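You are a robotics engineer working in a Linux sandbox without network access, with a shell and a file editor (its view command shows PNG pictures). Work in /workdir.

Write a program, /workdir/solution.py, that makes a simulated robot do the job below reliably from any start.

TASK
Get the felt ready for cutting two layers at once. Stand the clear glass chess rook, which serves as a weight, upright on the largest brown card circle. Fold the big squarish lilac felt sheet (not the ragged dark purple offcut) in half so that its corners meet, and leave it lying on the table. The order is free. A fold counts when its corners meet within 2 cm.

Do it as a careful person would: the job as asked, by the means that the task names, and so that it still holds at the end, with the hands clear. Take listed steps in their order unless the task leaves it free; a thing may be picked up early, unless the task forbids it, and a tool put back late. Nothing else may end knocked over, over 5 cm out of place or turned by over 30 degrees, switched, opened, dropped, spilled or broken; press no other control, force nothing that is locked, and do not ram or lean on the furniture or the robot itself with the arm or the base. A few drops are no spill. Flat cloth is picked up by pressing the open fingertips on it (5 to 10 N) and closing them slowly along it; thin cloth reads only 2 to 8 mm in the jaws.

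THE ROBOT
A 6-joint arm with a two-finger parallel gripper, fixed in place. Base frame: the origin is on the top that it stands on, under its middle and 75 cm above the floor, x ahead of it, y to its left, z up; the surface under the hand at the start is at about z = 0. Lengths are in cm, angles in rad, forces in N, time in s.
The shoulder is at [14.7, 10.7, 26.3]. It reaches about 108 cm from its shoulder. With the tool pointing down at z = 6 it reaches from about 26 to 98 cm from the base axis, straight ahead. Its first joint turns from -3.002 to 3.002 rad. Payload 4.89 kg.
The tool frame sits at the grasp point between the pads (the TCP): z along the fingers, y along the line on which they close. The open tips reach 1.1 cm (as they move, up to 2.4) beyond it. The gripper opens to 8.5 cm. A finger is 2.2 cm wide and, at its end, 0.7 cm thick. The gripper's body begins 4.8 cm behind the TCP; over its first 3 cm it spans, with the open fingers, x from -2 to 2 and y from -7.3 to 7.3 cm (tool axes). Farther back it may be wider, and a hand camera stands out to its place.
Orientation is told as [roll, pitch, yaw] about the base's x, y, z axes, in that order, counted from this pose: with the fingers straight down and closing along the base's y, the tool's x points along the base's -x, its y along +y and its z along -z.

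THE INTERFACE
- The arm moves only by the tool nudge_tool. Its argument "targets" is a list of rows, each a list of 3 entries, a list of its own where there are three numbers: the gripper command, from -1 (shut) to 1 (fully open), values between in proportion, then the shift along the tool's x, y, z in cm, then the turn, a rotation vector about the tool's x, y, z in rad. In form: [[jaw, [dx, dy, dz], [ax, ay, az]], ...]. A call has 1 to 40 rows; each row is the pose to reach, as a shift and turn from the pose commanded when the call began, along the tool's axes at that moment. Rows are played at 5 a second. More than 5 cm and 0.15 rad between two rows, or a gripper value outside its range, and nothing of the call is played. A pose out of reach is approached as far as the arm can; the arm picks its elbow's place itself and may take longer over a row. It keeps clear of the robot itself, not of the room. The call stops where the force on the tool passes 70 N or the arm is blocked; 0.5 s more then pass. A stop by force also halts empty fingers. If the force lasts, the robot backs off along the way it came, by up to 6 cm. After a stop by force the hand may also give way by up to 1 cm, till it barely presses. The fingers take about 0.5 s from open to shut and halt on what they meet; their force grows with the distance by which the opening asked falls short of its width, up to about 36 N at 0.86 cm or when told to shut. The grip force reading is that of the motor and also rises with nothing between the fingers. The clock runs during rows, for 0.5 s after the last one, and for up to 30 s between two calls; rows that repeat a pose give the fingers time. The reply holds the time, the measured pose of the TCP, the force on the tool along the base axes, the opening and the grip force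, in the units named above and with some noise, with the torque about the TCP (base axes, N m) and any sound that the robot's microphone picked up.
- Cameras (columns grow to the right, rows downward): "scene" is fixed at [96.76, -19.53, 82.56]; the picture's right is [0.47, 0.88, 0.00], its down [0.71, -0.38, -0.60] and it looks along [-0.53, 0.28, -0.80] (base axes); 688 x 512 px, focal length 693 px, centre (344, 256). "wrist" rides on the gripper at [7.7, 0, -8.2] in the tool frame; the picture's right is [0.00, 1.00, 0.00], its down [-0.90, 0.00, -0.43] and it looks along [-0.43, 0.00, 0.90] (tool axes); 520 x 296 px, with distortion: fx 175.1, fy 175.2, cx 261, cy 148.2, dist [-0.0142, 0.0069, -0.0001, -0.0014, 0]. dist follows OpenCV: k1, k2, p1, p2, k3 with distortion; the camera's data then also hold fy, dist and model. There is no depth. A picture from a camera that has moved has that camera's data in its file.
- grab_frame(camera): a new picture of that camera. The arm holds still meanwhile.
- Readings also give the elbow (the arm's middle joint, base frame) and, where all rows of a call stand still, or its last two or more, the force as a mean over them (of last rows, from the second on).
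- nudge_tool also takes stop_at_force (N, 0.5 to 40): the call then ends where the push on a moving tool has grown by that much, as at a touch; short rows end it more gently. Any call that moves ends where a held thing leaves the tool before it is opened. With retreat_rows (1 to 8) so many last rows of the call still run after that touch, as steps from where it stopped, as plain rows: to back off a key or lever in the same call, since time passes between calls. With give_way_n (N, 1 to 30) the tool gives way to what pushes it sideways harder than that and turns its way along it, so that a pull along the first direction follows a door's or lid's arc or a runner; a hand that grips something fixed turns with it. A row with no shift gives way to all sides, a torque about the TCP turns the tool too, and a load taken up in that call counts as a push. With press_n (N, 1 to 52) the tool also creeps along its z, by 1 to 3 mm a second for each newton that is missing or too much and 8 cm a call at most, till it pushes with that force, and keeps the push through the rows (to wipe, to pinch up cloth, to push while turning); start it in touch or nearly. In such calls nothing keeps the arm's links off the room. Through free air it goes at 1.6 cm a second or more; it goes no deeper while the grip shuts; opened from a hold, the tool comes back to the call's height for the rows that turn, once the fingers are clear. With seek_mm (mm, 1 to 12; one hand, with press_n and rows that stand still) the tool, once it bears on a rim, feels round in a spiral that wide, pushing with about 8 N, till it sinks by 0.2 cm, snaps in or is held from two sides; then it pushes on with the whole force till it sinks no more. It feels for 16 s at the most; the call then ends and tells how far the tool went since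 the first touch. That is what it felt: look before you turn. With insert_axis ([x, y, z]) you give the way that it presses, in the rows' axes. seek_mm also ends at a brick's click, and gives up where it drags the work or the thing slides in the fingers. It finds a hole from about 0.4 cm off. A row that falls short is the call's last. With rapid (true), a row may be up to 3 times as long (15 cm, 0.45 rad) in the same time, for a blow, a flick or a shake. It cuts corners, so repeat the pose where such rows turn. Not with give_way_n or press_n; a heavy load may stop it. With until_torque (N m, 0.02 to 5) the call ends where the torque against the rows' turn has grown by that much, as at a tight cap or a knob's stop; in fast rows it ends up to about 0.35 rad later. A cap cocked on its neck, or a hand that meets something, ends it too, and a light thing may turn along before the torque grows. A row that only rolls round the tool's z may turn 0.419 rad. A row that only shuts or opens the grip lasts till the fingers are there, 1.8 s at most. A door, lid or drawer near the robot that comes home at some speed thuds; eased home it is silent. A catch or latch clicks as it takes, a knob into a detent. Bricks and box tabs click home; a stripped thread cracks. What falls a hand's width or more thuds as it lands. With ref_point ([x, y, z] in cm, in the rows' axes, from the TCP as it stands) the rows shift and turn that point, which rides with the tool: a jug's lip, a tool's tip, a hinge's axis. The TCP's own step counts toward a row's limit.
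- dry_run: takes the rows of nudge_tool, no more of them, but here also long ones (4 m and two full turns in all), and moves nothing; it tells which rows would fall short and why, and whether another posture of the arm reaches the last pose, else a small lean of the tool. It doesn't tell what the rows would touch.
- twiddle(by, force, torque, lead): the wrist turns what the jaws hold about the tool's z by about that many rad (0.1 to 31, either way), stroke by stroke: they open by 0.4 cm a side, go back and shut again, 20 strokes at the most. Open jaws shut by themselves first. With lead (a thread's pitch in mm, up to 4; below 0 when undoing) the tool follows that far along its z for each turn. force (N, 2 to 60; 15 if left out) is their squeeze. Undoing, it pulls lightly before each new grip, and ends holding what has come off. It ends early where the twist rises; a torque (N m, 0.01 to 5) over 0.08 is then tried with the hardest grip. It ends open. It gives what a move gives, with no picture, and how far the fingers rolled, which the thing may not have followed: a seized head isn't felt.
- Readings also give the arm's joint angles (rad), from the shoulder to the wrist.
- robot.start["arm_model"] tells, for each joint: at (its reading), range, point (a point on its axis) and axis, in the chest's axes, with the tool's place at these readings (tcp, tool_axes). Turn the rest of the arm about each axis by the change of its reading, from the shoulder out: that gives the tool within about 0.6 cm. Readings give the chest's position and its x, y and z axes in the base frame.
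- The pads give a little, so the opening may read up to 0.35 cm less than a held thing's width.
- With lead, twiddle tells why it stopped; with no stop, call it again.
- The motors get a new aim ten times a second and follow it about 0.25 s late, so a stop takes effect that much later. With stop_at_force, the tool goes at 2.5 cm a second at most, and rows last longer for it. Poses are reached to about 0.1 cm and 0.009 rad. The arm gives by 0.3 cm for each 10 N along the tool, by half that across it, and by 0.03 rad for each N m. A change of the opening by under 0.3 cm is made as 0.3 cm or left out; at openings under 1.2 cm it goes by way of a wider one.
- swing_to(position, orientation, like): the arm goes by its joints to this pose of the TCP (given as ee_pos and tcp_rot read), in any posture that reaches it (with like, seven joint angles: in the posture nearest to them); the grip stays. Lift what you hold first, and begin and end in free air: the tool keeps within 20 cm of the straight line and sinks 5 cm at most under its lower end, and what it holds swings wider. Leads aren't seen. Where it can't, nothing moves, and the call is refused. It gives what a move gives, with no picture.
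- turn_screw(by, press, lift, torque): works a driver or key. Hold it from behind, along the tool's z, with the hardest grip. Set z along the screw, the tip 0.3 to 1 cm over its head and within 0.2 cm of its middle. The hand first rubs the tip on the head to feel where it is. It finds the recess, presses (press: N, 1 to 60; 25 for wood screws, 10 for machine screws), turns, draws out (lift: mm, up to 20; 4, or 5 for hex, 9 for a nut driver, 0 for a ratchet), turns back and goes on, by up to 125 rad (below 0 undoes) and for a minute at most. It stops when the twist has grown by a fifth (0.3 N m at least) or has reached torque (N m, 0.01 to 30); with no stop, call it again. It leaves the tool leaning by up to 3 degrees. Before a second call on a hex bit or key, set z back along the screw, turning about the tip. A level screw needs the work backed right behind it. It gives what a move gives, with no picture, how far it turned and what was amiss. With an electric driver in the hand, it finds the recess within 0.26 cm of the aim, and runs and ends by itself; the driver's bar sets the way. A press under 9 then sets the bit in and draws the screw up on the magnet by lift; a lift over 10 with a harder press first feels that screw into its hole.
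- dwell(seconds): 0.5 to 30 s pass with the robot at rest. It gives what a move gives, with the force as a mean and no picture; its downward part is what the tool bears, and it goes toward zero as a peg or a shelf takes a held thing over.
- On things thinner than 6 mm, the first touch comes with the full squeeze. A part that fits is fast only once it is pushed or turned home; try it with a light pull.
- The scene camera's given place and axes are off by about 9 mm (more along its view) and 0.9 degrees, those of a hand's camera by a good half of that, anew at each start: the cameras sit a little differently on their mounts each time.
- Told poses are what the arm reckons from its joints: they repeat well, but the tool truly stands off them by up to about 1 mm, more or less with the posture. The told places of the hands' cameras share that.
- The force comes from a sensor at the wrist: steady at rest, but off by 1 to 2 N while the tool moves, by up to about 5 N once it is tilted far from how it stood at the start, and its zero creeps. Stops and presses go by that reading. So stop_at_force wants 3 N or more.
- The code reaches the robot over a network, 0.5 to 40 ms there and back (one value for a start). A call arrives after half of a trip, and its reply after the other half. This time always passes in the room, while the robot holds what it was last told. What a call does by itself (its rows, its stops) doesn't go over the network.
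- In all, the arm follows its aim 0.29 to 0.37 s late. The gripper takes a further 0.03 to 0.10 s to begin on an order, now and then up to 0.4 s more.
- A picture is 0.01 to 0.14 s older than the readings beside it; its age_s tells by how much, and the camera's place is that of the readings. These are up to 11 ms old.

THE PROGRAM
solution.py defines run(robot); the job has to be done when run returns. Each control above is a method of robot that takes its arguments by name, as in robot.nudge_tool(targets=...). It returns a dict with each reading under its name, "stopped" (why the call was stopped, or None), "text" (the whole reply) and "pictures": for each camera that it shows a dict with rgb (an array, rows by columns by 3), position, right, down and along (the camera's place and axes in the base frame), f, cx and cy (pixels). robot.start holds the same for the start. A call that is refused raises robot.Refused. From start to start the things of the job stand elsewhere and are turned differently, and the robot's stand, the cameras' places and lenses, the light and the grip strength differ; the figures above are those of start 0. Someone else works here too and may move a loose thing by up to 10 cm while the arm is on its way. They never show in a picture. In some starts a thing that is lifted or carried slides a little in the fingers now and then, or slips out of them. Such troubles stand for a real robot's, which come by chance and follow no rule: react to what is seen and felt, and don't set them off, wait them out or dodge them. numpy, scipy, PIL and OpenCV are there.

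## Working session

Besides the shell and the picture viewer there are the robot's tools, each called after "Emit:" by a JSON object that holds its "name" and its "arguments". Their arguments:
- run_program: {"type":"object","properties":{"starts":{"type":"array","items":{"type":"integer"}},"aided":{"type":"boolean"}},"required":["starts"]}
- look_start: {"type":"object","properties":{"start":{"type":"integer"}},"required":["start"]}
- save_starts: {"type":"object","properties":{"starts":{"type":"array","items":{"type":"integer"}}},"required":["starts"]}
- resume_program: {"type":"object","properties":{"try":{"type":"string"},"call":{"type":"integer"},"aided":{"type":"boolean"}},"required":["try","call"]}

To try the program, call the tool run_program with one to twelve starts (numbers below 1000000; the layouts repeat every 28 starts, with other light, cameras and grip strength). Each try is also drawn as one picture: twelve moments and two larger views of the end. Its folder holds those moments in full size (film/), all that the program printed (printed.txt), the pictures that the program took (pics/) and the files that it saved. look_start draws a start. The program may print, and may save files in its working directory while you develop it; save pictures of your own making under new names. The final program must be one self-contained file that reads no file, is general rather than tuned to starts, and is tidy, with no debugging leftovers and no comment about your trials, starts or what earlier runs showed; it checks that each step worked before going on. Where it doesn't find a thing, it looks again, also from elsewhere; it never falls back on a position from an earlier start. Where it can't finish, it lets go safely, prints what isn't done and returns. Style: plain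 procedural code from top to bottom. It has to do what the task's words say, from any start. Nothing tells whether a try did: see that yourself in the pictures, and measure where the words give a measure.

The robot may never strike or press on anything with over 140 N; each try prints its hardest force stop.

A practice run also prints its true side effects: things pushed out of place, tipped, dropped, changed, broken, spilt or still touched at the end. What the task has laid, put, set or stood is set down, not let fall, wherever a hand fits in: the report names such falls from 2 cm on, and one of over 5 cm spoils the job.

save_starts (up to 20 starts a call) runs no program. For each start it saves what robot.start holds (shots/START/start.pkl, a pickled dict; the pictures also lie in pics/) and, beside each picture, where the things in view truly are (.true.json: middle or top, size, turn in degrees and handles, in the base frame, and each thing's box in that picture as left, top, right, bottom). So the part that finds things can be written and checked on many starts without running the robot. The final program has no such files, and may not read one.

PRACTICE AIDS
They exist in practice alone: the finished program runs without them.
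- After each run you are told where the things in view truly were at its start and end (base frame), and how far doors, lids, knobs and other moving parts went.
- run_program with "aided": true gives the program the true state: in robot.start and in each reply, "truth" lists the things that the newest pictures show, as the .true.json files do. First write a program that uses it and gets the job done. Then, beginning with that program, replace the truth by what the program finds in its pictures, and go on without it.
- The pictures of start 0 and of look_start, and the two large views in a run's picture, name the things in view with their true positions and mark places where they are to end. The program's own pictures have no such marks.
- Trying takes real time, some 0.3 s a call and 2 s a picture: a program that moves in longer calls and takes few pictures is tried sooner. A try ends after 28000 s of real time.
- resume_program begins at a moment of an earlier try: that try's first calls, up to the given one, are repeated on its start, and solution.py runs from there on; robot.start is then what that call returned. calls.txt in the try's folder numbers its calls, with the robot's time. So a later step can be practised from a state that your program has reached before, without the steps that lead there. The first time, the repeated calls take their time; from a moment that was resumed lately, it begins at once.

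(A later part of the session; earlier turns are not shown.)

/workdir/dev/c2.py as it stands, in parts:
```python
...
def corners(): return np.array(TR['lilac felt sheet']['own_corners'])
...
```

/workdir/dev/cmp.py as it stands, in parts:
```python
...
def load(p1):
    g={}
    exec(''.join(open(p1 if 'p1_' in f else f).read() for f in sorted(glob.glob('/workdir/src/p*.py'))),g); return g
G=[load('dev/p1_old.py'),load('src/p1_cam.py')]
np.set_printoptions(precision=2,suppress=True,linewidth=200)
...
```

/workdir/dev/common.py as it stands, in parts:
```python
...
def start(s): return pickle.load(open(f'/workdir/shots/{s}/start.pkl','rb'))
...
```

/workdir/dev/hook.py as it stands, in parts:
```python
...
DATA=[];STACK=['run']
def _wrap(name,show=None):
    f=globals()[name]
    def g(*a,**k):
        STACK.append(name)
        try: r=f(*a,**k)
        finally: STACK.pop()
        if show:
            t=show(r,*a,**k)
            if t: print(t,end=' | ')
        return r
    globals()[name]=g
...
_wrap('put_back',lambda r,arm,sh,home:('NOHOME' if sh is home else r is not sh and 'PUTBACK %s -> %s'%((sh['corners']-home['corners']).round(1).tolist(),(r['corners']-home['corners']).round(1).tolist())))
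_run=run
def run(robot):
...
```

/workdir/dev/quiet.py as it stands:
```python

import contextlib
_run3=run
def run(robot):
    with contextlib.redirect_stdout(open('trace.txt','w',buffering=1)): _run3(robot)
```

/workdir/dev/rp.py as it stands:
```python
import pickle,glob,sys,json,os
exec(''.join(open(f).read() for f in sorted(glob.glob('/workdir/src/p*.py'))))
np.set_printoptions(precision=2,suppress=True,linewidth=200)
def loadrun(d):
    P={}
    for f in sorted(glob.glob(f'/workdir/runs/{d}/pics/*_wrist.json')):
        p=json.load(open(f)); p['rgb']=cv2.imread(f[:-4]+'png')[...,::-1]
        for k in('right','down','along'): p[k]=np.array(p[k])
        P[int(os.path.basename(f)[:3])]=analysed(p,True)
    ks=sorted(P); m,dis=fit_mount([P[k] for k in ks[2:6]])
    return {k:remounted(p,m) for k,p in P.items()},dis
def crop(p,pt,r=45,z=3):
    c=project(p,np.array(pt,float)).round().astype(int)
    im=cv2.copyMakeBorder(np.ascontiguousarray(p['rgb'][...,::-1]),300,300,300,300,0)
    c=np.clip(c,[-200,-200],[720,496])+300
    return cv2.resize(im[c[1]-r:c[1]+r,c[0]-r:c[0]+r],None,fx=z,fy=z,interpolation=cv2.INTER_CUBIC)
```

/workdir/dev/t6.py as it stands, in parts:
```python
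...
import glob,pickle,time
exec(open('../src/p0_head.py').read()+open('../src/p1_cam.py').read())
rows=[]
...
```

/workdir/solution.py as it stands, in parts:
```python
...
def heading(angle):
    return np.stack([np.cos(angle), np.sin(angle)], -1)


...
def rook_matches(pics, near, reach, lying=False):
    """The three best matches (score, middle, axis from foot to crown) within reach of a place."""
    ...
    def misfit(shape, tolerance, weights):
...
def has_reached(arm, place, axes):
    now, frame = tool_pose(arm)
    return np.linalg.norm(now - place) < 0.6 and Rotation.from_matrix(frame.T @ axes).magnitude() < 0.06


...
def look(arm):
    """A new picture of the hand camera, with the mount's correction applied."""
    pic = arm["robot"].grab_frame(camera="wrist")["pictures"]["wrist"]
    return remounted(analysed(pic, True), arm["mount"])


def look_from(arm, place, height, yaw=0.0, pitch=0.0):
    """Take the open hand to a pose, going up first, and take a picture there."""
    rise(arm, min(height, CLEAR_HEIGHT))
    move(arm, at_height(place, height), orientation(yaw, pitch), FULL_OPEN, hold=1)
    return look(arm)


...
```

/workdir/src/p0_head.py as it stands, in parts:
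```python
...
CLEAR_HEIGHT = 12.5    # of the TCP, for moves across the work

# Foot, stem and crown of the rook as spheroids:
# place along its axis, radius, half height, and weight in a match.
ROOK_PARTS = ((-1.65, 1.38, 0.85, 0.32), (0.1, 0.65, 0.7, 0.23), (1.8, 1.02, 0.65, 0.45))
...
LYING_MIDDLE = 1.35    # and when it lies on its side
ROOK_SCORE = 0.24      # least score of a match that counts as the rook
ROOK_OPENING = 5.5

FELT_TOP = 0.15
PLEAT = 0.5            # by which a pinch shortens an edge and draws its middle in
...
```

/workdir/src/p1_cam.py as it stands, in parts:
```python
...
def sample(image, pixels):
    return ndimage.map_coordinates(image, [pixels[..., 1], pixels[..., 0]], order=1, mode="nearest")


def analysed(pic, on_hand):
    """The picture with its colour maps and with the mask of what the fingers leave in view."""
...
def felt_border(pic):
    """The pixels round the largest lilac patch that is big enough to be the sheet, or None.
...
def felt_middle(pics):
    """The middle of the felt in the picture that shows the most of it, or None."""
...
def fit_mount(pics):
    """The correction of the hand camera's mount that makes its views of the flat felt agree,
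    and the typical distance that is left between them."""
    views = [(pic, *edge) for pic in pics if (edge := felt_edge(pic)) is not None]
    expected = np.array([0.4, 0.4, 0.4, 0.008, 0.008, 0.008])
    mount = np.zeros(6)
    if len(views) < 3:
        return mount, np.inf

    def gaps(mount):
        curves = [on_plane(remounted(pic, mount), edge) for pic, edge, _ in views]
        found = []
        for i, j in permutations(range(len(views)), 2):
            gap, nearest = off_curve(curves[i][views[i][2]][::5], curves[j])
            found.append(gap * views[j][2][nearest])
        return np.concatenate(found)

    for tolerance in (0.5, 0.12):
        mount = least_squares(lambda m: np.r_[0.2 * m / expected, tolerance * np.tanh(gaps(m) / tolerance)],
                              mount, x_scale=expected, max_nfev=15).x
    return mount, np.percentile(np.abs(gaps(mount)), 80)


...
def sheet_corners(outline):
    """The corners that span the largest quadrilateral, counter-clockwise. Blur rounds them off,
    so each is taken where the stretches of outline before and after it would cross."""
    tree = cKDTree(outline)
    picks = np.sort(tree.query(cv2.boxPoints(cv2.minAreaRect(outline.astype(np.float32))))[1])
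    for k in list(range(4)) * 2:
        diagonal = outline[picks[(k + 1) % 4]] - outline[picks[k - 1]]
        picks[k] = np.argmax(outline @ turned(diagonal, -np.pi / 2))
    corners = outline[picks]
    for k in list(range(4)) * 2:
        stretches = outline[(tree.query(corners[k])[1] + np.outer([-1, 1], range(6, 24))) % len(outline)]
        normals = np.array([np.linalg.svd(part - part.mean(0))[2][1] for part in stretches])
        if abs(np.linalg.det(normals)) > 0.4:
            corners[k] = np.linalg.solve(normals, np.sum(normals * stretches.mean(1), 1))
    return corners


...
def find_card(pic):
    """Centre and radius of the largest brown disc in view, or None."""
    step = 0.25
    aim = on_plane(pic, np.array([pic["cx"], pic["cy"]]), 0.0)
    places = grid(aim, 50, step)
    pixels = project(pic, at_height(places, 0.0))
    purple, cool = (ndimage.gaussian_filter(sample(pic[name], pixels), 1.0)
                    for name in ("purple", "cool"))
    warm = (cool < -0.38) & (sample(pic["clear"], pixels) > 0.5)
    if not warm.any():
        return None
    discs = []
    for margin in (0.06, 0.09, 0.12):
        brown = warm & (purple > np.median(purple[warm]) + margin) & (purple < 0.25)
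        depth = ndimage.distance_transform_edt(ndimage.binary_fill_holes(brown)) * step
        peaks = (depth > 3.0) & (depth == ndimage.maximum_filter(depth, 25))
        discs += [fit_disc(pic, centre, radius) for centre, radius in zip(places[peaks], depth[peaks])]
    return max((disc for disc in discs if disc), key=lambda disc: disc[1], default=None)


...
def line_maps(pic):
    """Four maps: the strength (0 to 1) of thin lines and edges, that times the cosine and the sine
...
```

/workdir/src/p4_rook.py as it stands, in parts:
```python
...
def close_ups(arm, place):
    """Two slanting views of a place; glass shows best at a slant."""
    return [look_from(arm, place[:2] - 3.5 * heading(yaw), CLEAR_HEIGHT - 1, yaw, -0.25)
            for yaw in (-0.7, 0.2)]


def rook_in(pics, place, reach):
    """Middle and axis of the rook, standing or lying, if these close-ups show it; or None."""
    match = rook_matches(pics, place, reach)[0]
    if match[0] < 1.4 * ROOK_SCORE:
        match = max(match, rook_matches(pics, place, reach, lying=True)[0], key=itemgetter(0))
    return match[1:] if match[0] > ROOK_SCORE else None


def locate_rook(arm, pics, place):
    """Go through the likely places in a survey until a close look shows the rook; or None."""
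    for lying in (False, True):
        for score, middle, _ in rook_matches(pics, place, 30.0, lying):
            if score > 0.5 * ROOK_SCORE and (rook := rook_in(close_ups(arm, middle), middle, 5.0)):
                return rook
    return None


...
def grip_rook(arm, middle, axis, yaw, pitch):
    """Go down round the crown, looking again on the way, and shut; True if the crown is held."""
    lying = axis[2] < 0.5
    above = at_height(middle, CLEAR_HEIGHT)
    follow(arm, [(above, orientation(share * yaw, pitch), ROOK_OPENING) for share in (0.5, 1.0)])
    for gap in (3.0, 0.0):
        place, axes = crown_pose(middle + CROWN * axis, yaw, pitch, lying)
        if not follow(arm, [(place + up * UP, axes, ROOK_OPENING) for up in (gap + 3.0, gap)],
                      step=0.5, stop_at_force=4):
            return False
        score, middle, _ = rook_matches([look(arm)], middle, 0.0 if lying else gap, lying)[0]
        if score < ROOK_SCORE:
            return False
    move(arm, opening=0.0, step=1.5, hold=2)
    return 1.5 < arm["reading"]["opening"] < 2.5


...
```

View /workdir/dev/a.png

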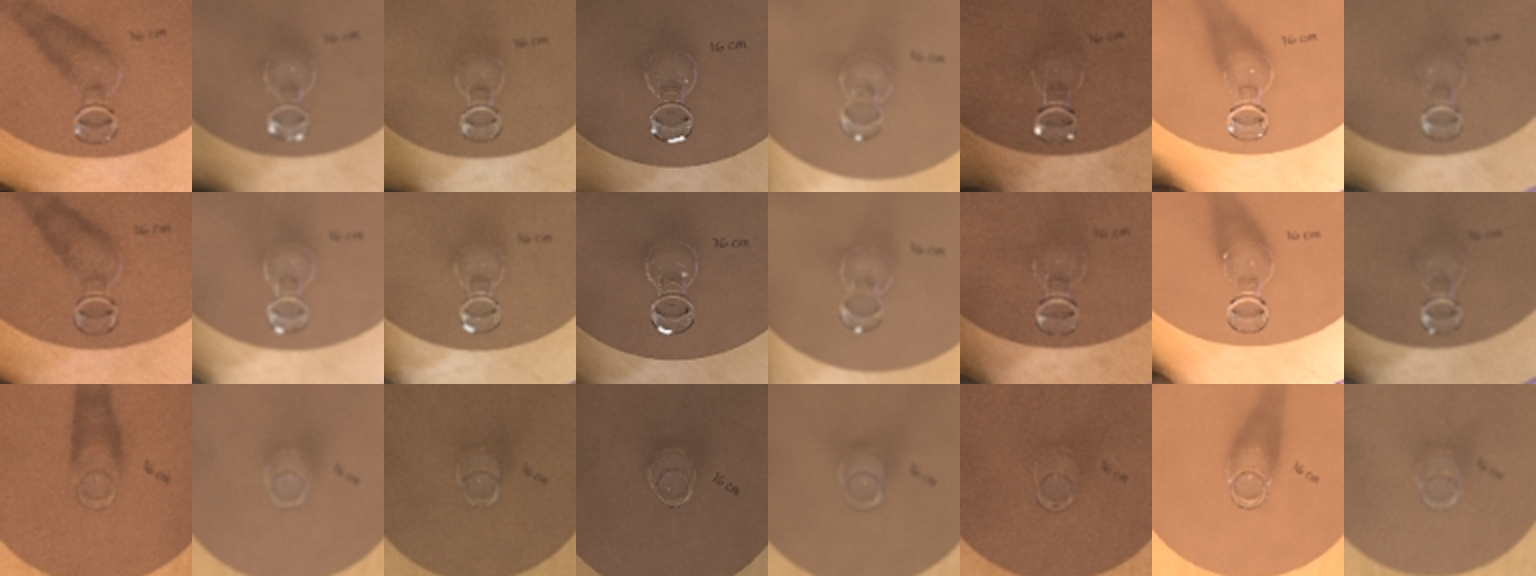

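```bash
cd /workdir && python - <<'E'
s=open('src/p0_head.py').read()
s=s.replace('''ROOK_SCORE = 0.24      # least score of a match that counts as the rook
ROOK_OPENING = 5.5
''','''ROOK_OPENING = 5.5
FAINT, PLAIN, BOLD = 0.09, 0.15, 0.3   # scores of a match that may be, is, and sharply is the rook
''')
open('src/p0_head.py','w').write(s)
s=open('src/p4_rook.py').read()
s=s.replace('''    """Two slanting views of a place; glass shows best at a slant."""
    return [look_from(arm, place[:2] - 3.5 * heading(yaw), CLEAR_HEIGHT - 1, yaw, -0.25)
            for yaw in (-0.7, 0.2)]
''','''    """Views of a place from the left, the front and the right; glass shows best at a slant."""
    return [look_from(arm, place[:2] - back * heading(yaw), CLEAR_HEIGHT - 1, yaw, pitch)
            for back, yaw, pitch in ((3.5, -1.25, -0.25), (0.0, 0.0, 0.0), (3.5, 1.25, -0.25))]
''').replace('match[0] < 1.4 * ROOK_SCORE','match[0] < BOLD').replace('match[0] > ROOK_SCORE','match[0] > PLAIN').replace('score > 0.5 * ROOK_SCORE','score > FAINT')
s=s.replace('''        score, middle, _ = rook_matches([look(arm)], middle, 0.0 if lying else gap, lying)[0]
        if score < ROOK_SCORE:
            return False
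''','''        pics = [look(arm)]
        here, nearby = (rook_matches(pics, middle, reach, lying)[0] for reach in (0.0, 6.0))
        if here[0] < max(FAINT, nearby[0] - FAINT):
            return False
        if here[0] > BOLD:
            middle = here[1]
''').replace('''    """Go down round the crown, looking again on the way, and shut; True if the crown is held."""''','''    """Go down round the crown, looking on the way whether it is still there, and shut.
    True if the crown is held."""''')
open('src/p4_rook.py','w').write(s)
s=open('dev/hook.py').read().replace("_run=run","""_hr=has_reached.__closure__ and [c.cell_contents for c in has_reached.__closure__ if callable(c.cell_contents) and getattr(c.cell_contents,'__name__','')=='has_reached'][0]
_wrap('follow',lambda r,arm,st,*a,**k:r and 'press_n' not in k and not _hr(arm,*st[-1][:2]) and 'SHORT %s %s/%s'%(STACK[-1],np.round(arm['reading']['ee_pos'],1),np.round(st[-1][0],1)))
_run=run""")
s=s.replace("def _wrap(name,show=None):\n    f=globals()[name]\n    def g(*a,**k):\n        STACK.append(name)","def _wrap(name,show=None):\n    f=globals()[name]\n    def g(*a,**k):\n        STACK.append(STACK[-1] if name=='follow' else name)")
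open('dev/hook.py','w').write(s)
E
grep -n ROOK_SCORE src/*.py; cat src/p*.py dev/hook.py dev/quiet.py > solution.py; python -c "import solution"
```

```text
(no output)
```

Emit:
{"name": "run_program", "arguments": {"starts": [211,214,210,200]}}

```text
start 211: the program ran to its end; ended at 118 s after 76 calls; force stops 0; side effects: none; picture: runs/035_start211/film.png
truly, at the start (base frame, cm): glass chess rook middle [70.3, -7.7, 2.6], turned 89.0 degrees; large card circle middle [40.0, 0.0, 0.0], its own corners [[34.3, -5.7, 0.0], [45.7, -5.7, 0.0], [45.7, 5.7, 0.0], [34.3, 5.7, 0.0]], 100% lying open; lilac felt sheet middle [66.9, 1.2, 0.1], its own corners [[56.2, -8.6, 0.1], [77.8, -10.3, 0.2], [79.9, 10.6, 0.1], [53.4, 9.3, 0.1]], 100% lying open; craft table top [41.0, -30.8, 0.0], turned 0.0 degrees; pencil pot middle [46.5, -16.0, 4.5], turned 0.0 degrees; framed magnet board middle [32.0, -24.5, 6.4], turned 0.0 degrees; thread spool middle [55.5, -20.7, 2.4], turned 0.0 degrees; thread spool middle [57.7, -16.3, 2.4], turned 0.0 degrees; brass pattern weight middle [38.1, -29.0, 0.5], turned 14.0 degrees; thread spool middle [60.5, -20.7, 2.4], turned 0.0 degrees; thread spool middle [62.7, -16.3, 2.4], turned 0.0 degrees; wooden spool tray middle [61.0, -18.5, 1.1], turned 2.0 degrees; thread spool middle [65.5, -20.7, 2.4], turned 0.0 degrees; wooden stuffing stick middle [54.7, -41.5, 0.9], turned -18.0 degrees; drawing compass middle [25.1, -39.9, 0.7], turned 0.0 degrees; button middle [71.3, -28.3, 0.9], turned 30.0 degrees
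truly, at the end (base frame, cm): glass chess rook middle [39.8, -0.1, 2.5], turned 80.0 degrees; large card circle middle [40.0, 0.0, 0.0], its own corners [[34.3, -5.7, 0.0], [45.7, -5.7, 0.0], [45.7, 5.7, 0.0], [34.3, 5.7, 0.0]], 100% lying open; lilac felt sheet middle [61.2, 1.0, 1.3], its own corners [[57.3, -9.0, 0.1], [57.0, -10.3, 0.1], [54.4, 10.1, 0.2], [53.9, 8.9, 0.1]], 50% lying open; craft table top [41.0, -30.8, 0.0], turned 0.0 degrees; pencil pot middle [46.5, -16.0, 4.5], turned 0.0 degrees; framed magnet board middle [32.0, -24.5, 6.4], turned 0.0 degrees; thread spool middle [57.7, -16.3, 2.4], turned 0.0 degrees; thread spool middle [55.5, -20.7, 2.4], turned 0.0 degrees; thread spool middle [62.7, -16.3, 2.4], turned 0.0 degrees; brass pattern weight middle [38.1, -29.0, 0.5], turned 14.0 degrees; thread spool middle [60.5, -20.7, 2.4], turned 0.0 degrees; wooden spool tray middle [61.0, -18.5, 1.1], turned 2.0 degrees; thread spool middle [65.5, -20.7, 2.4], turned 0.0 degrees; drawing compass middle [25.1, -39.9, 0.7], turned 0.0 degrees; pink ribbon roll middle [8.6, -29.9, 1.9], turned 0.0 degrees

start 214: the program ran to its end; ended at 158 s after 106 calls; force stops 0; side effects: none; picture: runs/035_start214/film.png
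truly, at the start (base frame, cm): glass chess rook middle [65.7, 6.6, 2.6], turned 8.0 degrees; large card circle middle [35.0, 5.0, 0.0], its own corners [[29.3, -0.7, 0.0], [40.7, -0.7, 0.0], [40.7, 10.7, 0.0], [29.3, 10.7, 0.0]], 100% lying open; lilac felt sheet middle [62.0, 6.0, 0.1], its own corners [[51.0, -3.5, 0.1], [72.6, -5.7, 0.2], [75.2, 15.2, 0.1], [48.7, 14.5, 0.1]], 100% lying open; craft table top [36.0, -25.8, 0.0], turned 0.0 degrees; pencil pot middle [41.5, -11.0, 4.5], turned 0.0 degrees; thread spool middle [52.7, -11.3, 2.4], turned 0.0 degrees; thread spool middle [57.7, -11.3, 2.4], turned 0.0 degrees; wooden spool tray middle [56.0, -13.5, 1.1], turned 2.0 degrees; thread spool middle [50.5, -15.7, 2.4], turned 0.0 degrees; thread spool middle [55.5, -15.7, 2.4], turned 0.0 degrees; thread spool middle [60.5, -15.7, 2.4], turned 0.0 degrees; button tin lid middle [73.5, -13.0, 3.6], turned 0.0 degrees; button tin middle [73.5, -13.0, 1.9], turned 0.0 degrees
truly, at the end (base frame, cm): glass chess rook middle [34.6, 5.1, 2.5], turned 7.0 degrees; large card circle middle [35.0, 5.1, 0.0], its own corners [[29.3, -0.7, 0.0], [40.7, -0.7, 0.0], [40.7, 10.8, 0.0], [29.3, 10.8, 0.0]], 100% lying open; lilac felt sheet middle [56.5, 5.7, 0.9], its own corners [[52.3, -4.3, 0.1], [52.0, -5.5, 0.6], [49.7, 14.9, 0.3], [48.9, 13.5, 0.1]], 52% lying open; craft table top [36.0, -25.8, 0.0], turned 0.0 degrees; pencil pot middle [41.5, -11.0, 4.5], turned 0.0 degrees; framed magnet board middle [27.0, -19.5, 6.4], turned 0.0 degrees; thread spool middle [52.7, -11.3, 2.4], turned 0.0 degrees; dome magnet middle [23.8, -21.1, 4.1], turned 0.0 degrees; thread spool middle [50.5, -15.7, 2.4], turned 0.0 degrees; crystal magnet middle [21.1, -21.2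, 2.8], turned 0.0 degrees; brass pattern weight middle [33.1, -24.0, 0.5], turned 14.0 degrees; thread spool middle [57.7, -11.3, 2.4], turned 0.0 degrees; thread spool middle [55.5, -15.7, 2.4], turned 0.0 degrees; wooden spool tray middle [56.0, -13.5, 1.1], turned 2.0 degrees; thread spool middle [60.5, -15.7, 2.4], turned 0.0 degrees; pincushion middle [16.6, -26.1, 1.7], turned 0.0 degrees

start 210: the program ran to its end; ended at 134 s after 86 calls; force stops 0; side effects: none; picture: runs/035_start210/film.png
truly, at the start (base frame, cm): glass chess rook middle [51.8, 9.5, 2.6], turned -129.0 degrees; large card circle middle [35.0, 0.0, 0.0], its own corners [[29.3, -5.7, 0.0], [40.7, -5.7, 0.0], [40.7, 5.7, 0.0], [29.3, 5.7, 0.0]], 100% lying open; lilac felt sheet middle [62.0, 1.0, 0.1], its own corners [[51.0, -8.5, 0.1], [72.7, -10.7, 0.2], [75.2, 10.2, 0.1], [48.7, 9.4, 0.1]], 100% lying open
truly, at the end (base frame, cm): glass chess rook middle [35.1, -0.1, 2.5], turned -129.0 degrees; large card circle middle [35.0, 0.0, 0.0], its own corners [[29.3, -5.7, 0.0], [40.7, -5.7, 0.0], [40.7, 5.7, 0.0], [29.3, 5.7, 0.0]], 100% lying open; lilac felt sheet middle [56.5, 0.8, 0.9], its own corners [[52.2, -9.1, 0.1], [51.7, -10.4, 0.4], [49.7, 10.1, 0.3], [49.2, 8.8, 0.1]], 52% lying open; pencil pot middle [41.5, -16.0, 4.5], turned 0.0 degrees; framed magnet board middle [27.0, -24.5, 6.4], turned 0.0 degrees; thread spool middle [52.7, -16.3, 2.4], turned 0.0 degrees; thread spool middle [50.5, -20.7, 2.4], turned 0.0 degrees; thread spool middle [57.7, -16.3, 2.4], turned 0.0 degrees; thread spool middle [55.5, -20.7, 2.4], turned 0.0 degrees; wooden spool tray middle [56.0, -18.5, 1.1], turned 2.0 degrees; thread spool middle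 [60.5, -20.7, 2.4], turned 0.0 degrees; pincushion middle [16.6, -31.1, 1.7], turned 0.0 degrees; pink ribbon roll middle [3.6, -29.9, 1.9], turned 0.0 degrees

start 200: the program ran to its end; ended at 140 s after 86 calls; force stops 0; side effects: none; picture: runs/035_start200/film.png
truly, at the start (base frame, cm): glass chess rook middle [79.2, 6.7, 2.6], turned 165.0 degrees; large card circle middle [40.0, 0.0, 0.0], its own corners [[34.3, -5.7, 0.0], [45.7, -5.7, 0.0], [45.7, 5.7, 0.0], [34.3, 5.7, 0.0]], 100% lying open; lilac felt sheet middle [67.0, 1.0, 0.1], its own corners [[56.0, -8.6, 0.1], [77.6, -10.7, 0.2], [80.2, 10.2, 0.1], [53.7, 9.4, 0.1]], 100% lying open
truly, at the end (base frame, cm): glass chess rook middle [39.2, 0.0, 2.5], turned 163.0 degrees; large card circle middle [40.0, 0.0, 0.0], its own corners [[34.3, -5.7, 0.0], [45.7, -5.7, 0.0], [45.7, 5.7, 0.0], [34.3, 5.7, 0.0]], 100% lying open; lilac felt sheet middle [61.5, 0.9, 1.1], its own corners [[57.0, -8.9, 0.1], [56.6, -10.2, 0.1], [55.0, 10.3, 0.2], [54.6, 9.1, 0.1]], 51% lying open; pencil pot middle [46.5, -16.0, 4.5], turned 0.0 degrees; framed magnet board middle [32.0, -24.5, 6.4], turned 0.0 degrees; thread spool middle [57.7, -16.3, 2.4], turned 0.0 degrees; thread spool middle [55.5, -20.7, 2.4], turned 0.0 degrees; thread spool middle [62.7, -16.3, 2.4], turned 0.0 degrees; thread spool middle [60.5, -20.7, 2.4], turned 0.0 degrees; wooden spool tray middle [61.0, -18.5, 1.1], turned 2.0 degrees; thread spool middle [65.5, -20.7, 2.4], turned 0.0 degrees; pincushion middle [21.6, -31.1, 1.7], turned 0.0 degrees
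truly, parts that move: presser foot slides from 0 (shut) to 9 (open) mm: 0 at the start, 0 to 0 on the way, 0 at the end
```

```bash
cd /workdir && for d in runs/035_*; do echo "== $d"; cat $d/trace.txt ; done | cut -c1-1400
```

```text
== runs/035_start200
cal 0.04 | R0.17/0.04@79.4,6.5 | R0.37@79.5,6.6 | R0.42 | R0.42@79.5,6.7 | R0.55 | R0.55@79.7,6.7 | grip True 2.04 | R0.49@39.4,-0.0 | oncard True | pinch 0.30 | turn True | q1.00 [0.91 3.6 ] | st [-0.65 -1.4 ] | q1.00 [1.43 2.08] | st [-0.95 -0.23] | q1.00 [1.46 1.32] | R0.49@39.3,-0.0 | oncard True | The rook stands on the large card circle.
The felt is folded; its corners meet within 1.5 cm.
== runs/035_start210
cal 0.06 | R0.34/0.04@51.6,9.4 | R0.27@51.6,9.4 | L0.02@52.4,7.3 | R0.41 | R0.41@51.6,9.4 | R0.53 | R0.53@51.6,9.6 | grip True 1.99 | R0.41@34.9,-0.2 | oncard True | pinch 0.23 | turn True | q1.00 [1.15 4.43] | st [-0.85 -1.9 ] | q1.00 [1.64 2.25] | st [-1.25 -0.08] | q1.00 [1.57 1.49] | R0.39@34.9,-0.1 | oncard True | The rook stands on the large card circle.
The felt is folded; its corners meet within 1.6 cm.
== runs/035_start211
cal 0.06 | R0.22/0.04@70.2,-7.6 | R0.17@70.3,-7.6 | L0.05@71.6,-5.4 | R0.18 | R0.18@70.3,-7.7 | R0.32 | R0.32@70.2,-7.6 | grip True 2.03 | R0.29@39.7,-0.0 | L0.08@40.1,1.0 | oncard True | pinch 0.23 | turn True | q1.00 [0.59 4.09] | st [-1.75 -1.15] | q1.00 [1.35 1.38] | R0.27@39.6,-0.2 | L0.10@40.4,-1.5 | oncard True | The rook stands on the large card circle.
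The felt is folded; its corners meet within 1.4 cm.
== runs/035_start214
cal 0.06 | R0.31/0.05@65.5,6.6 | R0.42@65.6,6.7 | R0.38 | R0.38@65.7,6.7 | R0.57 | R0.57@65.5,6.8 | grip True 2.05 | R0.33@34.3,5.2 | oncard True | pinch 0.23 | turn True | q0.99 [1.35 5.38] | st [-1.35 -2.  ] | q0.98 [1.87 4.38] | st [-2.6 -0.9] | q1.00 [1.82 0.99] | st [-0.08  0.3 ] | q1.00 [1.74 1.41] | st [-0.3   0.22] | q1.00 [1.42 1.67] | R0.36@34.5,5.2 | oncard True | The rook stands on the large card circle.
The felt is folded; its corners meet within 1.7 cm.
```

```bash
cd /workdir && python - <<'E'
exec(open('/workdir/dev/rp.py').read())
rows=[]
for d,T in(('035_start211',[70.3,-7.7,2.6]),('035_start210',[51.7,9.5,2.6])):
    T=np.array(T)
    D=pickle.load(open(f'runs/{d}/looks.pkl','rb'))
    print([p['position'].round(0).tolist() for t,p in D if 'card/close' in t][:3])
    P=[analysed(p,True) for t,p in D if 'close' in t][:3]
    print([(round(float(s),2),m[:2].round(1).tolist()) for s,m,_ in rook_matches(P,T,12)])
    ims=[]
    for p in P:
        s,m,_=rook_matches([p],T,0)[0]; print(p['position'],round(float(s),2),m)
        ims.append(crop(p,T,42)); ims.append(crop(dict(p,rgb=np.uint8(255*line_maps(p)[...,[0,0,0]])),T,42))
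    rows.append(np.hstack(ims))
cv2.imwrite('dev/a.png',np.vstack(rows))
E
```

```text
[[36.0, 12.0, 17.0], [32.0, -0.0, 19.0], [36.0, -12.0, 17.0]]
[(0.17, [70.3, -7.6]), (0.02, [71.7, -2.9]), (0.01, [62.2, 3.9])]
[65.84  4.54 17.3 ] 0.18 [70.17 -7.33  2.55]
[62.48 -7.82 19.5 ] 0.14 [70.3  -7.58  2.55]
[ 66.25 -19.96  17.33] 0.27 [70.36 -7.2   2.55]
[[31.0, 12.0, 18.0], [27.0, -0.0, 20.0], [31.0, -13.0, 18.0]]
[(0.27, [51.6, 9.4]), (-0.02, [61.8, 2.6]), (-0.03, [54.0, 4.2])]
[47.25 21.48 17.85] 0.32 [51.7   9.62  2.55]
[43.95  9.19 20.  ] 0.33 [51.76  9.44  2.55]
[47.68 -3.06 17.8 ] 0.23 [51.58  9.38  2.55]
```

View /workdir/dev/a.png

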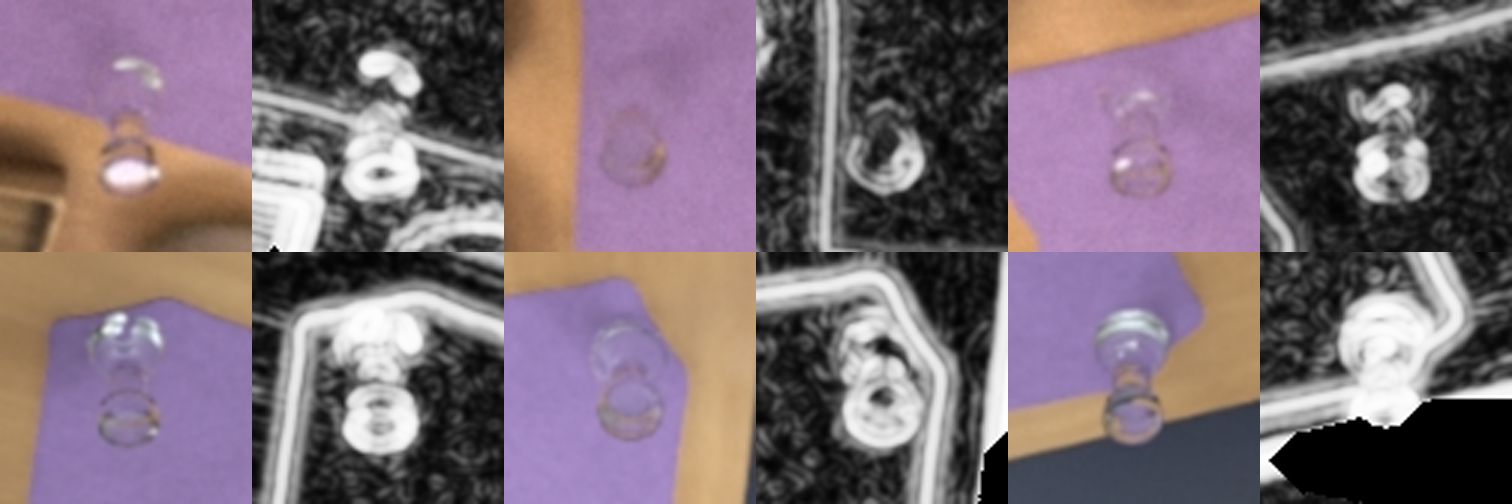

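```bash
cd /workdir && python - <<'E'
s=open('src/p0_head.py').read()
s=s.replace('''FAINT, PLAIN, BOLD = 0.09, 0.15, 0.3   # scores of a match that may be, is, and sharply is the rook
''','''FAINT_MATCH = 0.09     # least score that counts as the rook
SHARP_MATCH = 0.3      # least score that leaves no doubt about its pose
''')
open('src/p0_head.py','w').write(s)
s=open('src/p4_rook.py').read()
s=s.replace('PLAIN','FAINT').replace('FAINT','FAINT_MATCH').replace('BOLD','SHARP_MATCH')
open('src/p4_rook.py','w').write(s)
E
grep -n "_MATCH" src/*.py
```

```text
src/p0_head.py:29:FAINT_MATCH = 0.09     # least score that counts as the rook
src/p0_head.py:30:SHARP_MATCH = 0.3      # least score that leaves no doubt about its pose
src/p4_rook.py:48:    if match[0] < SHARP_MATCH:
src/p4_rook.py:50:    return match[1:] if match[0] > FAINT_MATCH else None
src/p4_rook.py:57:            if score > FAINT_MATCH and (rook := rook_in(close_ups(arm, middle), middle, 5.0)):
src/p4_rook.py:81:        if here[0] < max(FAINT_MATCH, nearby[0] - FAINT_MATCH):
src/p4_rook.py:83:        if here[0] > SHARP_MATCH:
```

Emit:
{"name": "save_starts", "arguments": {"starts": [300,301,302,303,304,305,306,307,308,309,310,311,312,313,314,315,316,317,318,319]}}

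```text
shots/300: start.pkl, pics/000_scene.true.json, pics/000_wrist.true.json
shots/301: start.pkl, pics/000_scene.true.json, pics/000_wrist.true.json
shots/302: start.pkl, pics/000_scene.true.json, pics/000_wrist.true.json
shots/303: start.pkl, pics/000_scene.true.json, pics/000_wrist.true.json
shots/304: start.pkl, pics/000_scene.true.json, pics/000_wrist.true.json
shots/305: start.pkl, pics/000_scene.true.json, pics/000_wrist.true.json
shots/306: start.pkl, pics/000_scene.true.json, pics/000_wrist.true.json
shots/307: start.pkl, pics/000_scene.true.json, pics/000_wrist.true.json
shots/308: start.pkl, pics/000_scene.true.json, pics/000_wrist.true.json
shots/309: start.pkl, pics/000_scene.true.json, pics/000_wrist.true.json
shots/310: start.pkl, pics/000_scene.true.json, pics/000_wrist.true.json
shots/311: start.pkl, pics/000_scene.true.json, pics/000_wrist.true.json
shots/312: start.pkl, pics/000_scene.true.json, pics/000_wrist.true.json
shots/313: start.pkl, pics/000_scene.true.json, pics/000_wrist.true.json
shots/314: start.pkl, pics/000_scene.true.json, pics/000_wrist.true.json
shots/315: start.pkl, pics/000_scene.true.json, pics/000_wrist.true.json
shots/316: start.pkl, pics/000_scene.true.json, pics/000_wrist.true.json
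shots/317: start.pkl, pics/000_scene.true.json, pics/000_wrist.true.json
shots/318: start.pkl, pics/000_scene.true.json, pics/000_wrist.true.json
shots/319: start.pkl, pics/000_scene.true.json, pics/000_wrist.true.json
```

Emit:
{"name": "save_starts", "arguments": {"starts": [320,321,322,323,324,325,326,327,328,329,330,331,332,333,334,335,336,337,338,339]}}

```text
shots/320: start.pkl, pics/000_scene.true.json, pics/000_wrist.true.json
shots/321: start.pkl, pics/000_scene.true.json, pics/000_wrist.true.json
shots/322: start.pkl, pics/000_scene.true.json, pics/000_wrist.true.json
shots/323: start.pkl, pics/000_scene.true.json, pics/000_wrist.true.json
shots/324: start.pkl, pics/000_scene.true.json, pics/000_wrist.true.json
shots/325: start.pkl, pics/000_scene.true.json, pics/000_wrist.true.json
shots/326: start.pkl, pics/000_scene.true.json, pics/000_wrist.true.json
shots/327: start.pkl, pics/000_scene.true.json, pics/000_wrist.true.json
shots/328: start.pkl, pics/000_scene.true.json, pics/000_wrist.true.json
shots/329: start.pkl, pics/000_scene.true.json, pics/000_wrist.true.json
shots/330: start.pkl, pics/000_scene.true.json, pics/000_wrist.true.json
shots/331: start.pkl, pics/000_scene.true.json, pics/000_wrist.true.json
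shots/332: start.pkl, pics/000_scene.true.json, pics/000_wrist.true.json
shots/333: start.pkl, pics/000_scene.true.json, pics/000_wrist.true.json
shots/334: start.pkl, pics/000_scene.true.json, pics/000_wrist.true.json
shots/335: start.pkl, pics/000_scene.true.json, pics/000_wrist.true.json
shots/336: start.pkl, pics/000_scene.true.json, pics/000_wrist.true.json
shots/337: start.pkl, pics/000_scene.true.json, pics/000_wrist.true.json
shots/338: start.pkl, pics/000_scene.true.json, pics/000_wrist.true.json
shots/339: start.pkl, pics/000_scene.true.json, pics/000_wrist.true.json
```

Emit:
{"name": "save_starts", "arguments": {"starts": [351,379,407,435,463,491,519,547,575,603,631,659,687,715,743,771,799,827,855,883]}}

```text
shots/351: start.pkl, pics/000_scene.true.json, pics/000_wrist.true.json
shots/379: start.pkl, pics/000_scene.true.json, pics/000_wrist.true.json
shots/407: start.pkl, pics/000_scene.true.json, pics/000_wrist.true.json
shots/435: start.pkl, pics/000_scene.true.json, pics/000_wrist.true.json
shots/463: start.pkl, pics/000_scene.true.json, pics/000_wrist.true.json
shots/491: start.pkl, pics/000_scene.true.json, pics/000_wrist.true.json
shots/519: start.pkl, pics/000_scene.true.json, pics/000_wrist.true.json
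shots/547: start.pkl, pics/000_scene.true.json, pics/000_wrist.true.json
shots/575: start.pkl, pics/000_scene.true.json, pics/000_wrist.true.json
shots/603: start.pkl, pics/000_scene.true.json, pics/000_wrist.true.json
shots/631: start.pkl, pics/000_scene.true.json, pics/000_wrist.true.json
shots/659: start.pkl, pics/000_scene.true.json, pics/000_wrist.true.json
shots/687: start.pkl, pics/000_scene.true.json, pics/000_wrist.true.json
shots/715: start.pkl, pics/000_scene.true.json, pics/000_wrist.true.json
shots/743: start.pkl, pics/000_scene.true.json, pics/000_wrist.true.json
shots/771: start.pkl, pics/000_scene.true.json, pics/000_wrist.true.json
shots/799: start.pkl, pics/000_scene.true.json, pics/000_wrist.true.json
shots/827: start.pkl, pics/000_scene.true.json, pics/000_wrist.true.json
shots/855: start.pkl, pics/000_scene.true.json, pics/000_wrist.true.json
shots/883: start.pkl, pics/000_scene.true.json, pics/000_wrist.true.json
```

Emit:
{"name": "save_starts", "arguments": {"starts": [350,378,406,434,462,490,518,340,368,396,424,452,480,508,353,381,409,355,383,411]}}

```text
shots/350: start.pkl, pics/000_scene.true.json, pics/000_wrist.true.json
shots/378: start.pkl, pics/000_scene.true.json, pics/000_wrist.true.json
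shots/406: start.pkl, pics/000_scene.true.json, pics/000_wrist.true.json
shots/434: start.pkl, pics/000_scene.true.json, pics/000_wrist.true.json
shots/462: start.pkl, pics/000_scene.true.json, pics/000_wrist.true.json
shots/490: start.pkl, pics/000_scene.true.json, pics/000_wrist.true.json
shots/518: start.pkl, pics/000_scene.true.json, pics/000_wrist.true.json
shots/340: start.pkl, pics/000_scene.true.json, pics/000_wrist.true.json
shots/368: start.pkl, pics/000_scene.true.json, pics/000_wrist.true.json
shots/396: start.pkl, pics/000_scene.true.json, pics/000_wrist.true.json
shots/424: start.pkl, pics/000_scene.true.json, pics/000_wrist.true.json
shots/452: start.pkl, pics/000_scene.true.json, pics/000_wrist.true.json
shots/480: start.pkl, pics/000_scene.true.json, pics/000_wrist.true.json
shots/508: start.pkl, pics/000_scene.true.json, pics/000_wrist.true.json
shots/353: start.pkl, pics/000_scene.true.json, pics/000_wrist.true.json
shots/381: start.pkl, pics/000_scene.true.json, pics/000_wrist.true.json
shots/409: start.pkl, pics/000_scene.true.json, pics/000_wrist.true.json
shots/355: start.pkl, pics/000_scene.true.json, pics/000_wrist.true.json
shots/383: start.pkl, pics/000_scene.true.json, pics/000_wrist.true.json
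shots/411: start.pkl, pics/000_scene.true.json, pics/000_wrist.true.json
```

```bash
cd /workdir && cat > dev/scr.py <<'E'
exec(open('/workdir/dev/rp.py').read())
R=[];ims={}
def meas(p,s):
    a=analysed(p,True); b=felt_border(a); rgb=np.asarray(p['rgb'],np.float32)
    ims[s]=cv2.resize(np.asarray(p['rgb'])[...,::-1],(390,222),interpolation=cv2.INTER_AREA)
    if b is None: return [np.nan]*6
    m=ndimage.binary_erosion(cv2.drawContours(np.zeros(rgb.shape[:2],np.uint8),[b.astype(np.int32)[:,None]],0,1,-1),iterations=5)
    L=np.log(a['smooth']+10); L-=cv2.GaussianBlur(L,(0,0),3.0)
    grain=np.median(np.abs(L[m]))*1000
    t=rgb@np.float32([1,-2,1]); g=np.hypot(*np.gradient(cv2.GaussianBlur(t,(0,0),0.5))); con=ndimage.maximum_filter(cv2.GaussianBlur(t,(0,0),1),11)-ndimage.minimum_filter(cv2.GaussianBlur(t,(0,0),1),11)
    blur=np.median(sample(con/ndimage.maximum_filter(g,3).clip(1),b))/2.5
    return [grain,blur,np.median(a['purple'][m]),np.median(a['cool'][m]),np.median(rgb[m].max(-1)),np.mean(rgb[m].max(-1)>250)]
for f in sorted(glob.glob('shots/*/start.pkl'),key=lambda f:int(f.split('/')[1])):
    s=int(f.split('/')[1]); P=pickle.load(open(f,'rb'))['pictures']
    T=json.load(open(f'shots/{s}/pics/000_scene.true.json')); T=T if isinstance(T,list) else T.get('things',T); T={t['name']:t for t in T}
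    mid=felt_middle([analysed(p,n=='wrist') for n,p in P.items()])
    if 'lilac felt sheet' in T and (mid is None or np.linalg.norm(mid-np.mean(T['lilac felt sheet']['own_corners'],0)[:2])>6): print('felt',s,mid)
    c=find_card(analysed(P['wrist'],True))
    if c and not(c[1]>7.3 and c[1]<8.7 and 33<c[0][0]<42 and -2<c[0][1]<7): print('card',s,c)
    R.append([s]+meas(P['wrist'],s))
for s in range(200,222):
    f=glob.glob(f'runs/03[14]_start{s}/pics/000_wrist.json')[0]; p=json.load(open(f)); p['rgb']=cv2.imread(f[:-4]+'png')[...,::-1]; R.append([s]+meas(p,s))
R=np.array(R); R=R[~np.isnan(R[:,1])]; print(len(R))
for i,n in enumerate('grain blur purple cool bright sat'.split(),1):
    o=np.argsort(R[:,i]); f=lambda o:' '.join('%d:%.2f'%(R[k,0],R[k,i]) for k in o)
    print(n,'median %.2f'%np.median(R[:,i]),'| low',f(o[:5]),'| high',f(o[::-1][:7]))
print(R[R[:,0]==211]); o=np.argsort(-R[:,1]*R[:,2]**2)[:10]; print([(int(R[k,0]),int(R[k,0])%28,round(float(R[k,1]*R[k,2]**2),1)) for k in o])
pickle.dump(ims,open('dev/scr.pkl','wb'))
E
python dev/scr.py
```

```text
card 7 (array([ 75.25, -18.02]), np.float64(4.753916573580607))
card 9 (array([40.04, -2.11]), np.float64(8.50931294692472))
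card 25 (array([ 79.98, -20.06]), np.float64(4.8447890883127815))
card 114 (array([ 82.05, -21.81]), np.float64(5.000327053416329))
card 324 (array([ 81.05, -18.86]), np.float64(4.885953420653372))
card 325 (array([ 76.01, -18.6 ]), np.float64(5.241595986762414))
card 327 (array([39.28, -2.36]), np.float64(8.493692639772153))
card 353 (array([ 76.65, -18.28]), np.float64(5.024165260765936))
146
grain median 5.46 | low 203:3.81 411:4.03 855:4.03 508:4.08 105:4.10 | high 206:20.78 19:11.17 313:10.36 687:10.11 205:10.04 323:8.15 307:7.91
blur median 1.51 | low 338:1.35 327:1.37 315:1.37 4:1.38 208:1.38 | high 307:1.76 771:1.71 424:1.70 204:1.70 211:1.70 335:1.69 105:1.69
purple median 0.53 | low 411:0.43 20:0.46 659:0.47 314:0.47 687:0.47 | high 306:0.59 324:0.59 205:0.59 378:0.59 323:0.59 113:0.59 310:0.59
cool median 0.07 | low 11:-0.14 855:-0.09 4:-0.08 208:-0.07 603:-0.06 | high 112:0.22 411:0.20 210:0.18 338:0.17 305:0.17 219:0.16 378:0.16
bright median 175.50 | low 323:117.00 313:118.00 310:120.00 743:132.00 113:137.00 | high 855:254.00 106:249.00 307:248.00 111:233.00 201:229.00 312:225.00 434:225.00
sat median 0.00 | low 0:0.00 1:0.00 3:0.00 4:0.00 6:0.00 | high 855:0.73 106:0.40 307:0.14 111:0.04 206:0.01 201:0.01 103:0.01
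[[211.     6.63   1.7    0.55   0.04 176.     0.  ]]
[(206, 10, 51.1), (19, 19, 30.3), (307, 27, 24.5), (687, 15, 22.2), (205, 9, 21.5), (313, 5, 21.3), (323, 15, 20.9), (575, 15, 20.0), (379, 15, 19.5), (211, 15, 19.1)]
```

```bash
cd /workdir && python - <<'E'
import pickle,cv2,numpy as np
ims=pickle.load(open('dev/scr.pkl','rb'))
S=[855,106,307,411,313,323,687,575]
for s in S: ims[s]=np.ascontiguousarray(ims[s]); cv2.putText(ims[s],str(s),(3,14),0,.5,(0,255,255))
cv2.imwrite('dev/a.png',np.vstack([np.hstack([ims[s] for s in S[:4]]),np.hstack([ims[s] for s in S[4:]])]))
s=open('src/p0_head.py').read()
s=s.replace('''
# Foot, stem''','''
LARGE_CARD = 6.0       # least radius of the large card circle

# Foot, stem''')
open('src/p0_head.py','w').write(s)
s=open('src/p1_cam.py').read()
s=s.replace('''"""Centre and radius of the largest brown disc in view, or None."""''','''"""Centre and radius of the largest brown disc in view; None unless it is a large one."""''')
s=s.replace('''    return max((disc for disc in discs if disc), key=lambda disc: disc[1], default=None)''','''    large = [disc for disc in discs if disc and disc[1] > LARGE_CARD]
    return max(large, key=itemgetter(1), default=None)''')
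s=s.replace('''    for tolerance in (0.5, 0.12):
        mount = least_squares(lambda m: np.r_[0.2 * m / expected, tolerance * np.tanh(gaps(m) / tolerance)],
                              mount, x_scale=expected, max_nfev=15).x
''','''    def misfit(mount, tolerance):
        return np.r_[0.2 * mount / expected, tolerance * np.tanh(gaps(mount) / tolerance)]

    for tolerance in (0.5, 0.12):
        mount = least_squares(misfit, mount, args=(tolerance,), x_scale=expected, max_nfev=15).x
''').replace('''        stretches = outline[(tree.query(corners[k])[1] + np.outer([-1, 1], range(6, 24))) % len(outline)]
''','''        beside = tree.query(corners[k])[1] + np.outer([-1, 1], range(6, 24))
        stretches = outline[beside % len(outline)]
''')
open('src/p1_cam.py','w').write(s)
E
cat src/p*.py dev/hook.py dev/quiet.py > solution.py; python -c "import solution"
```

```text
(no output)
```

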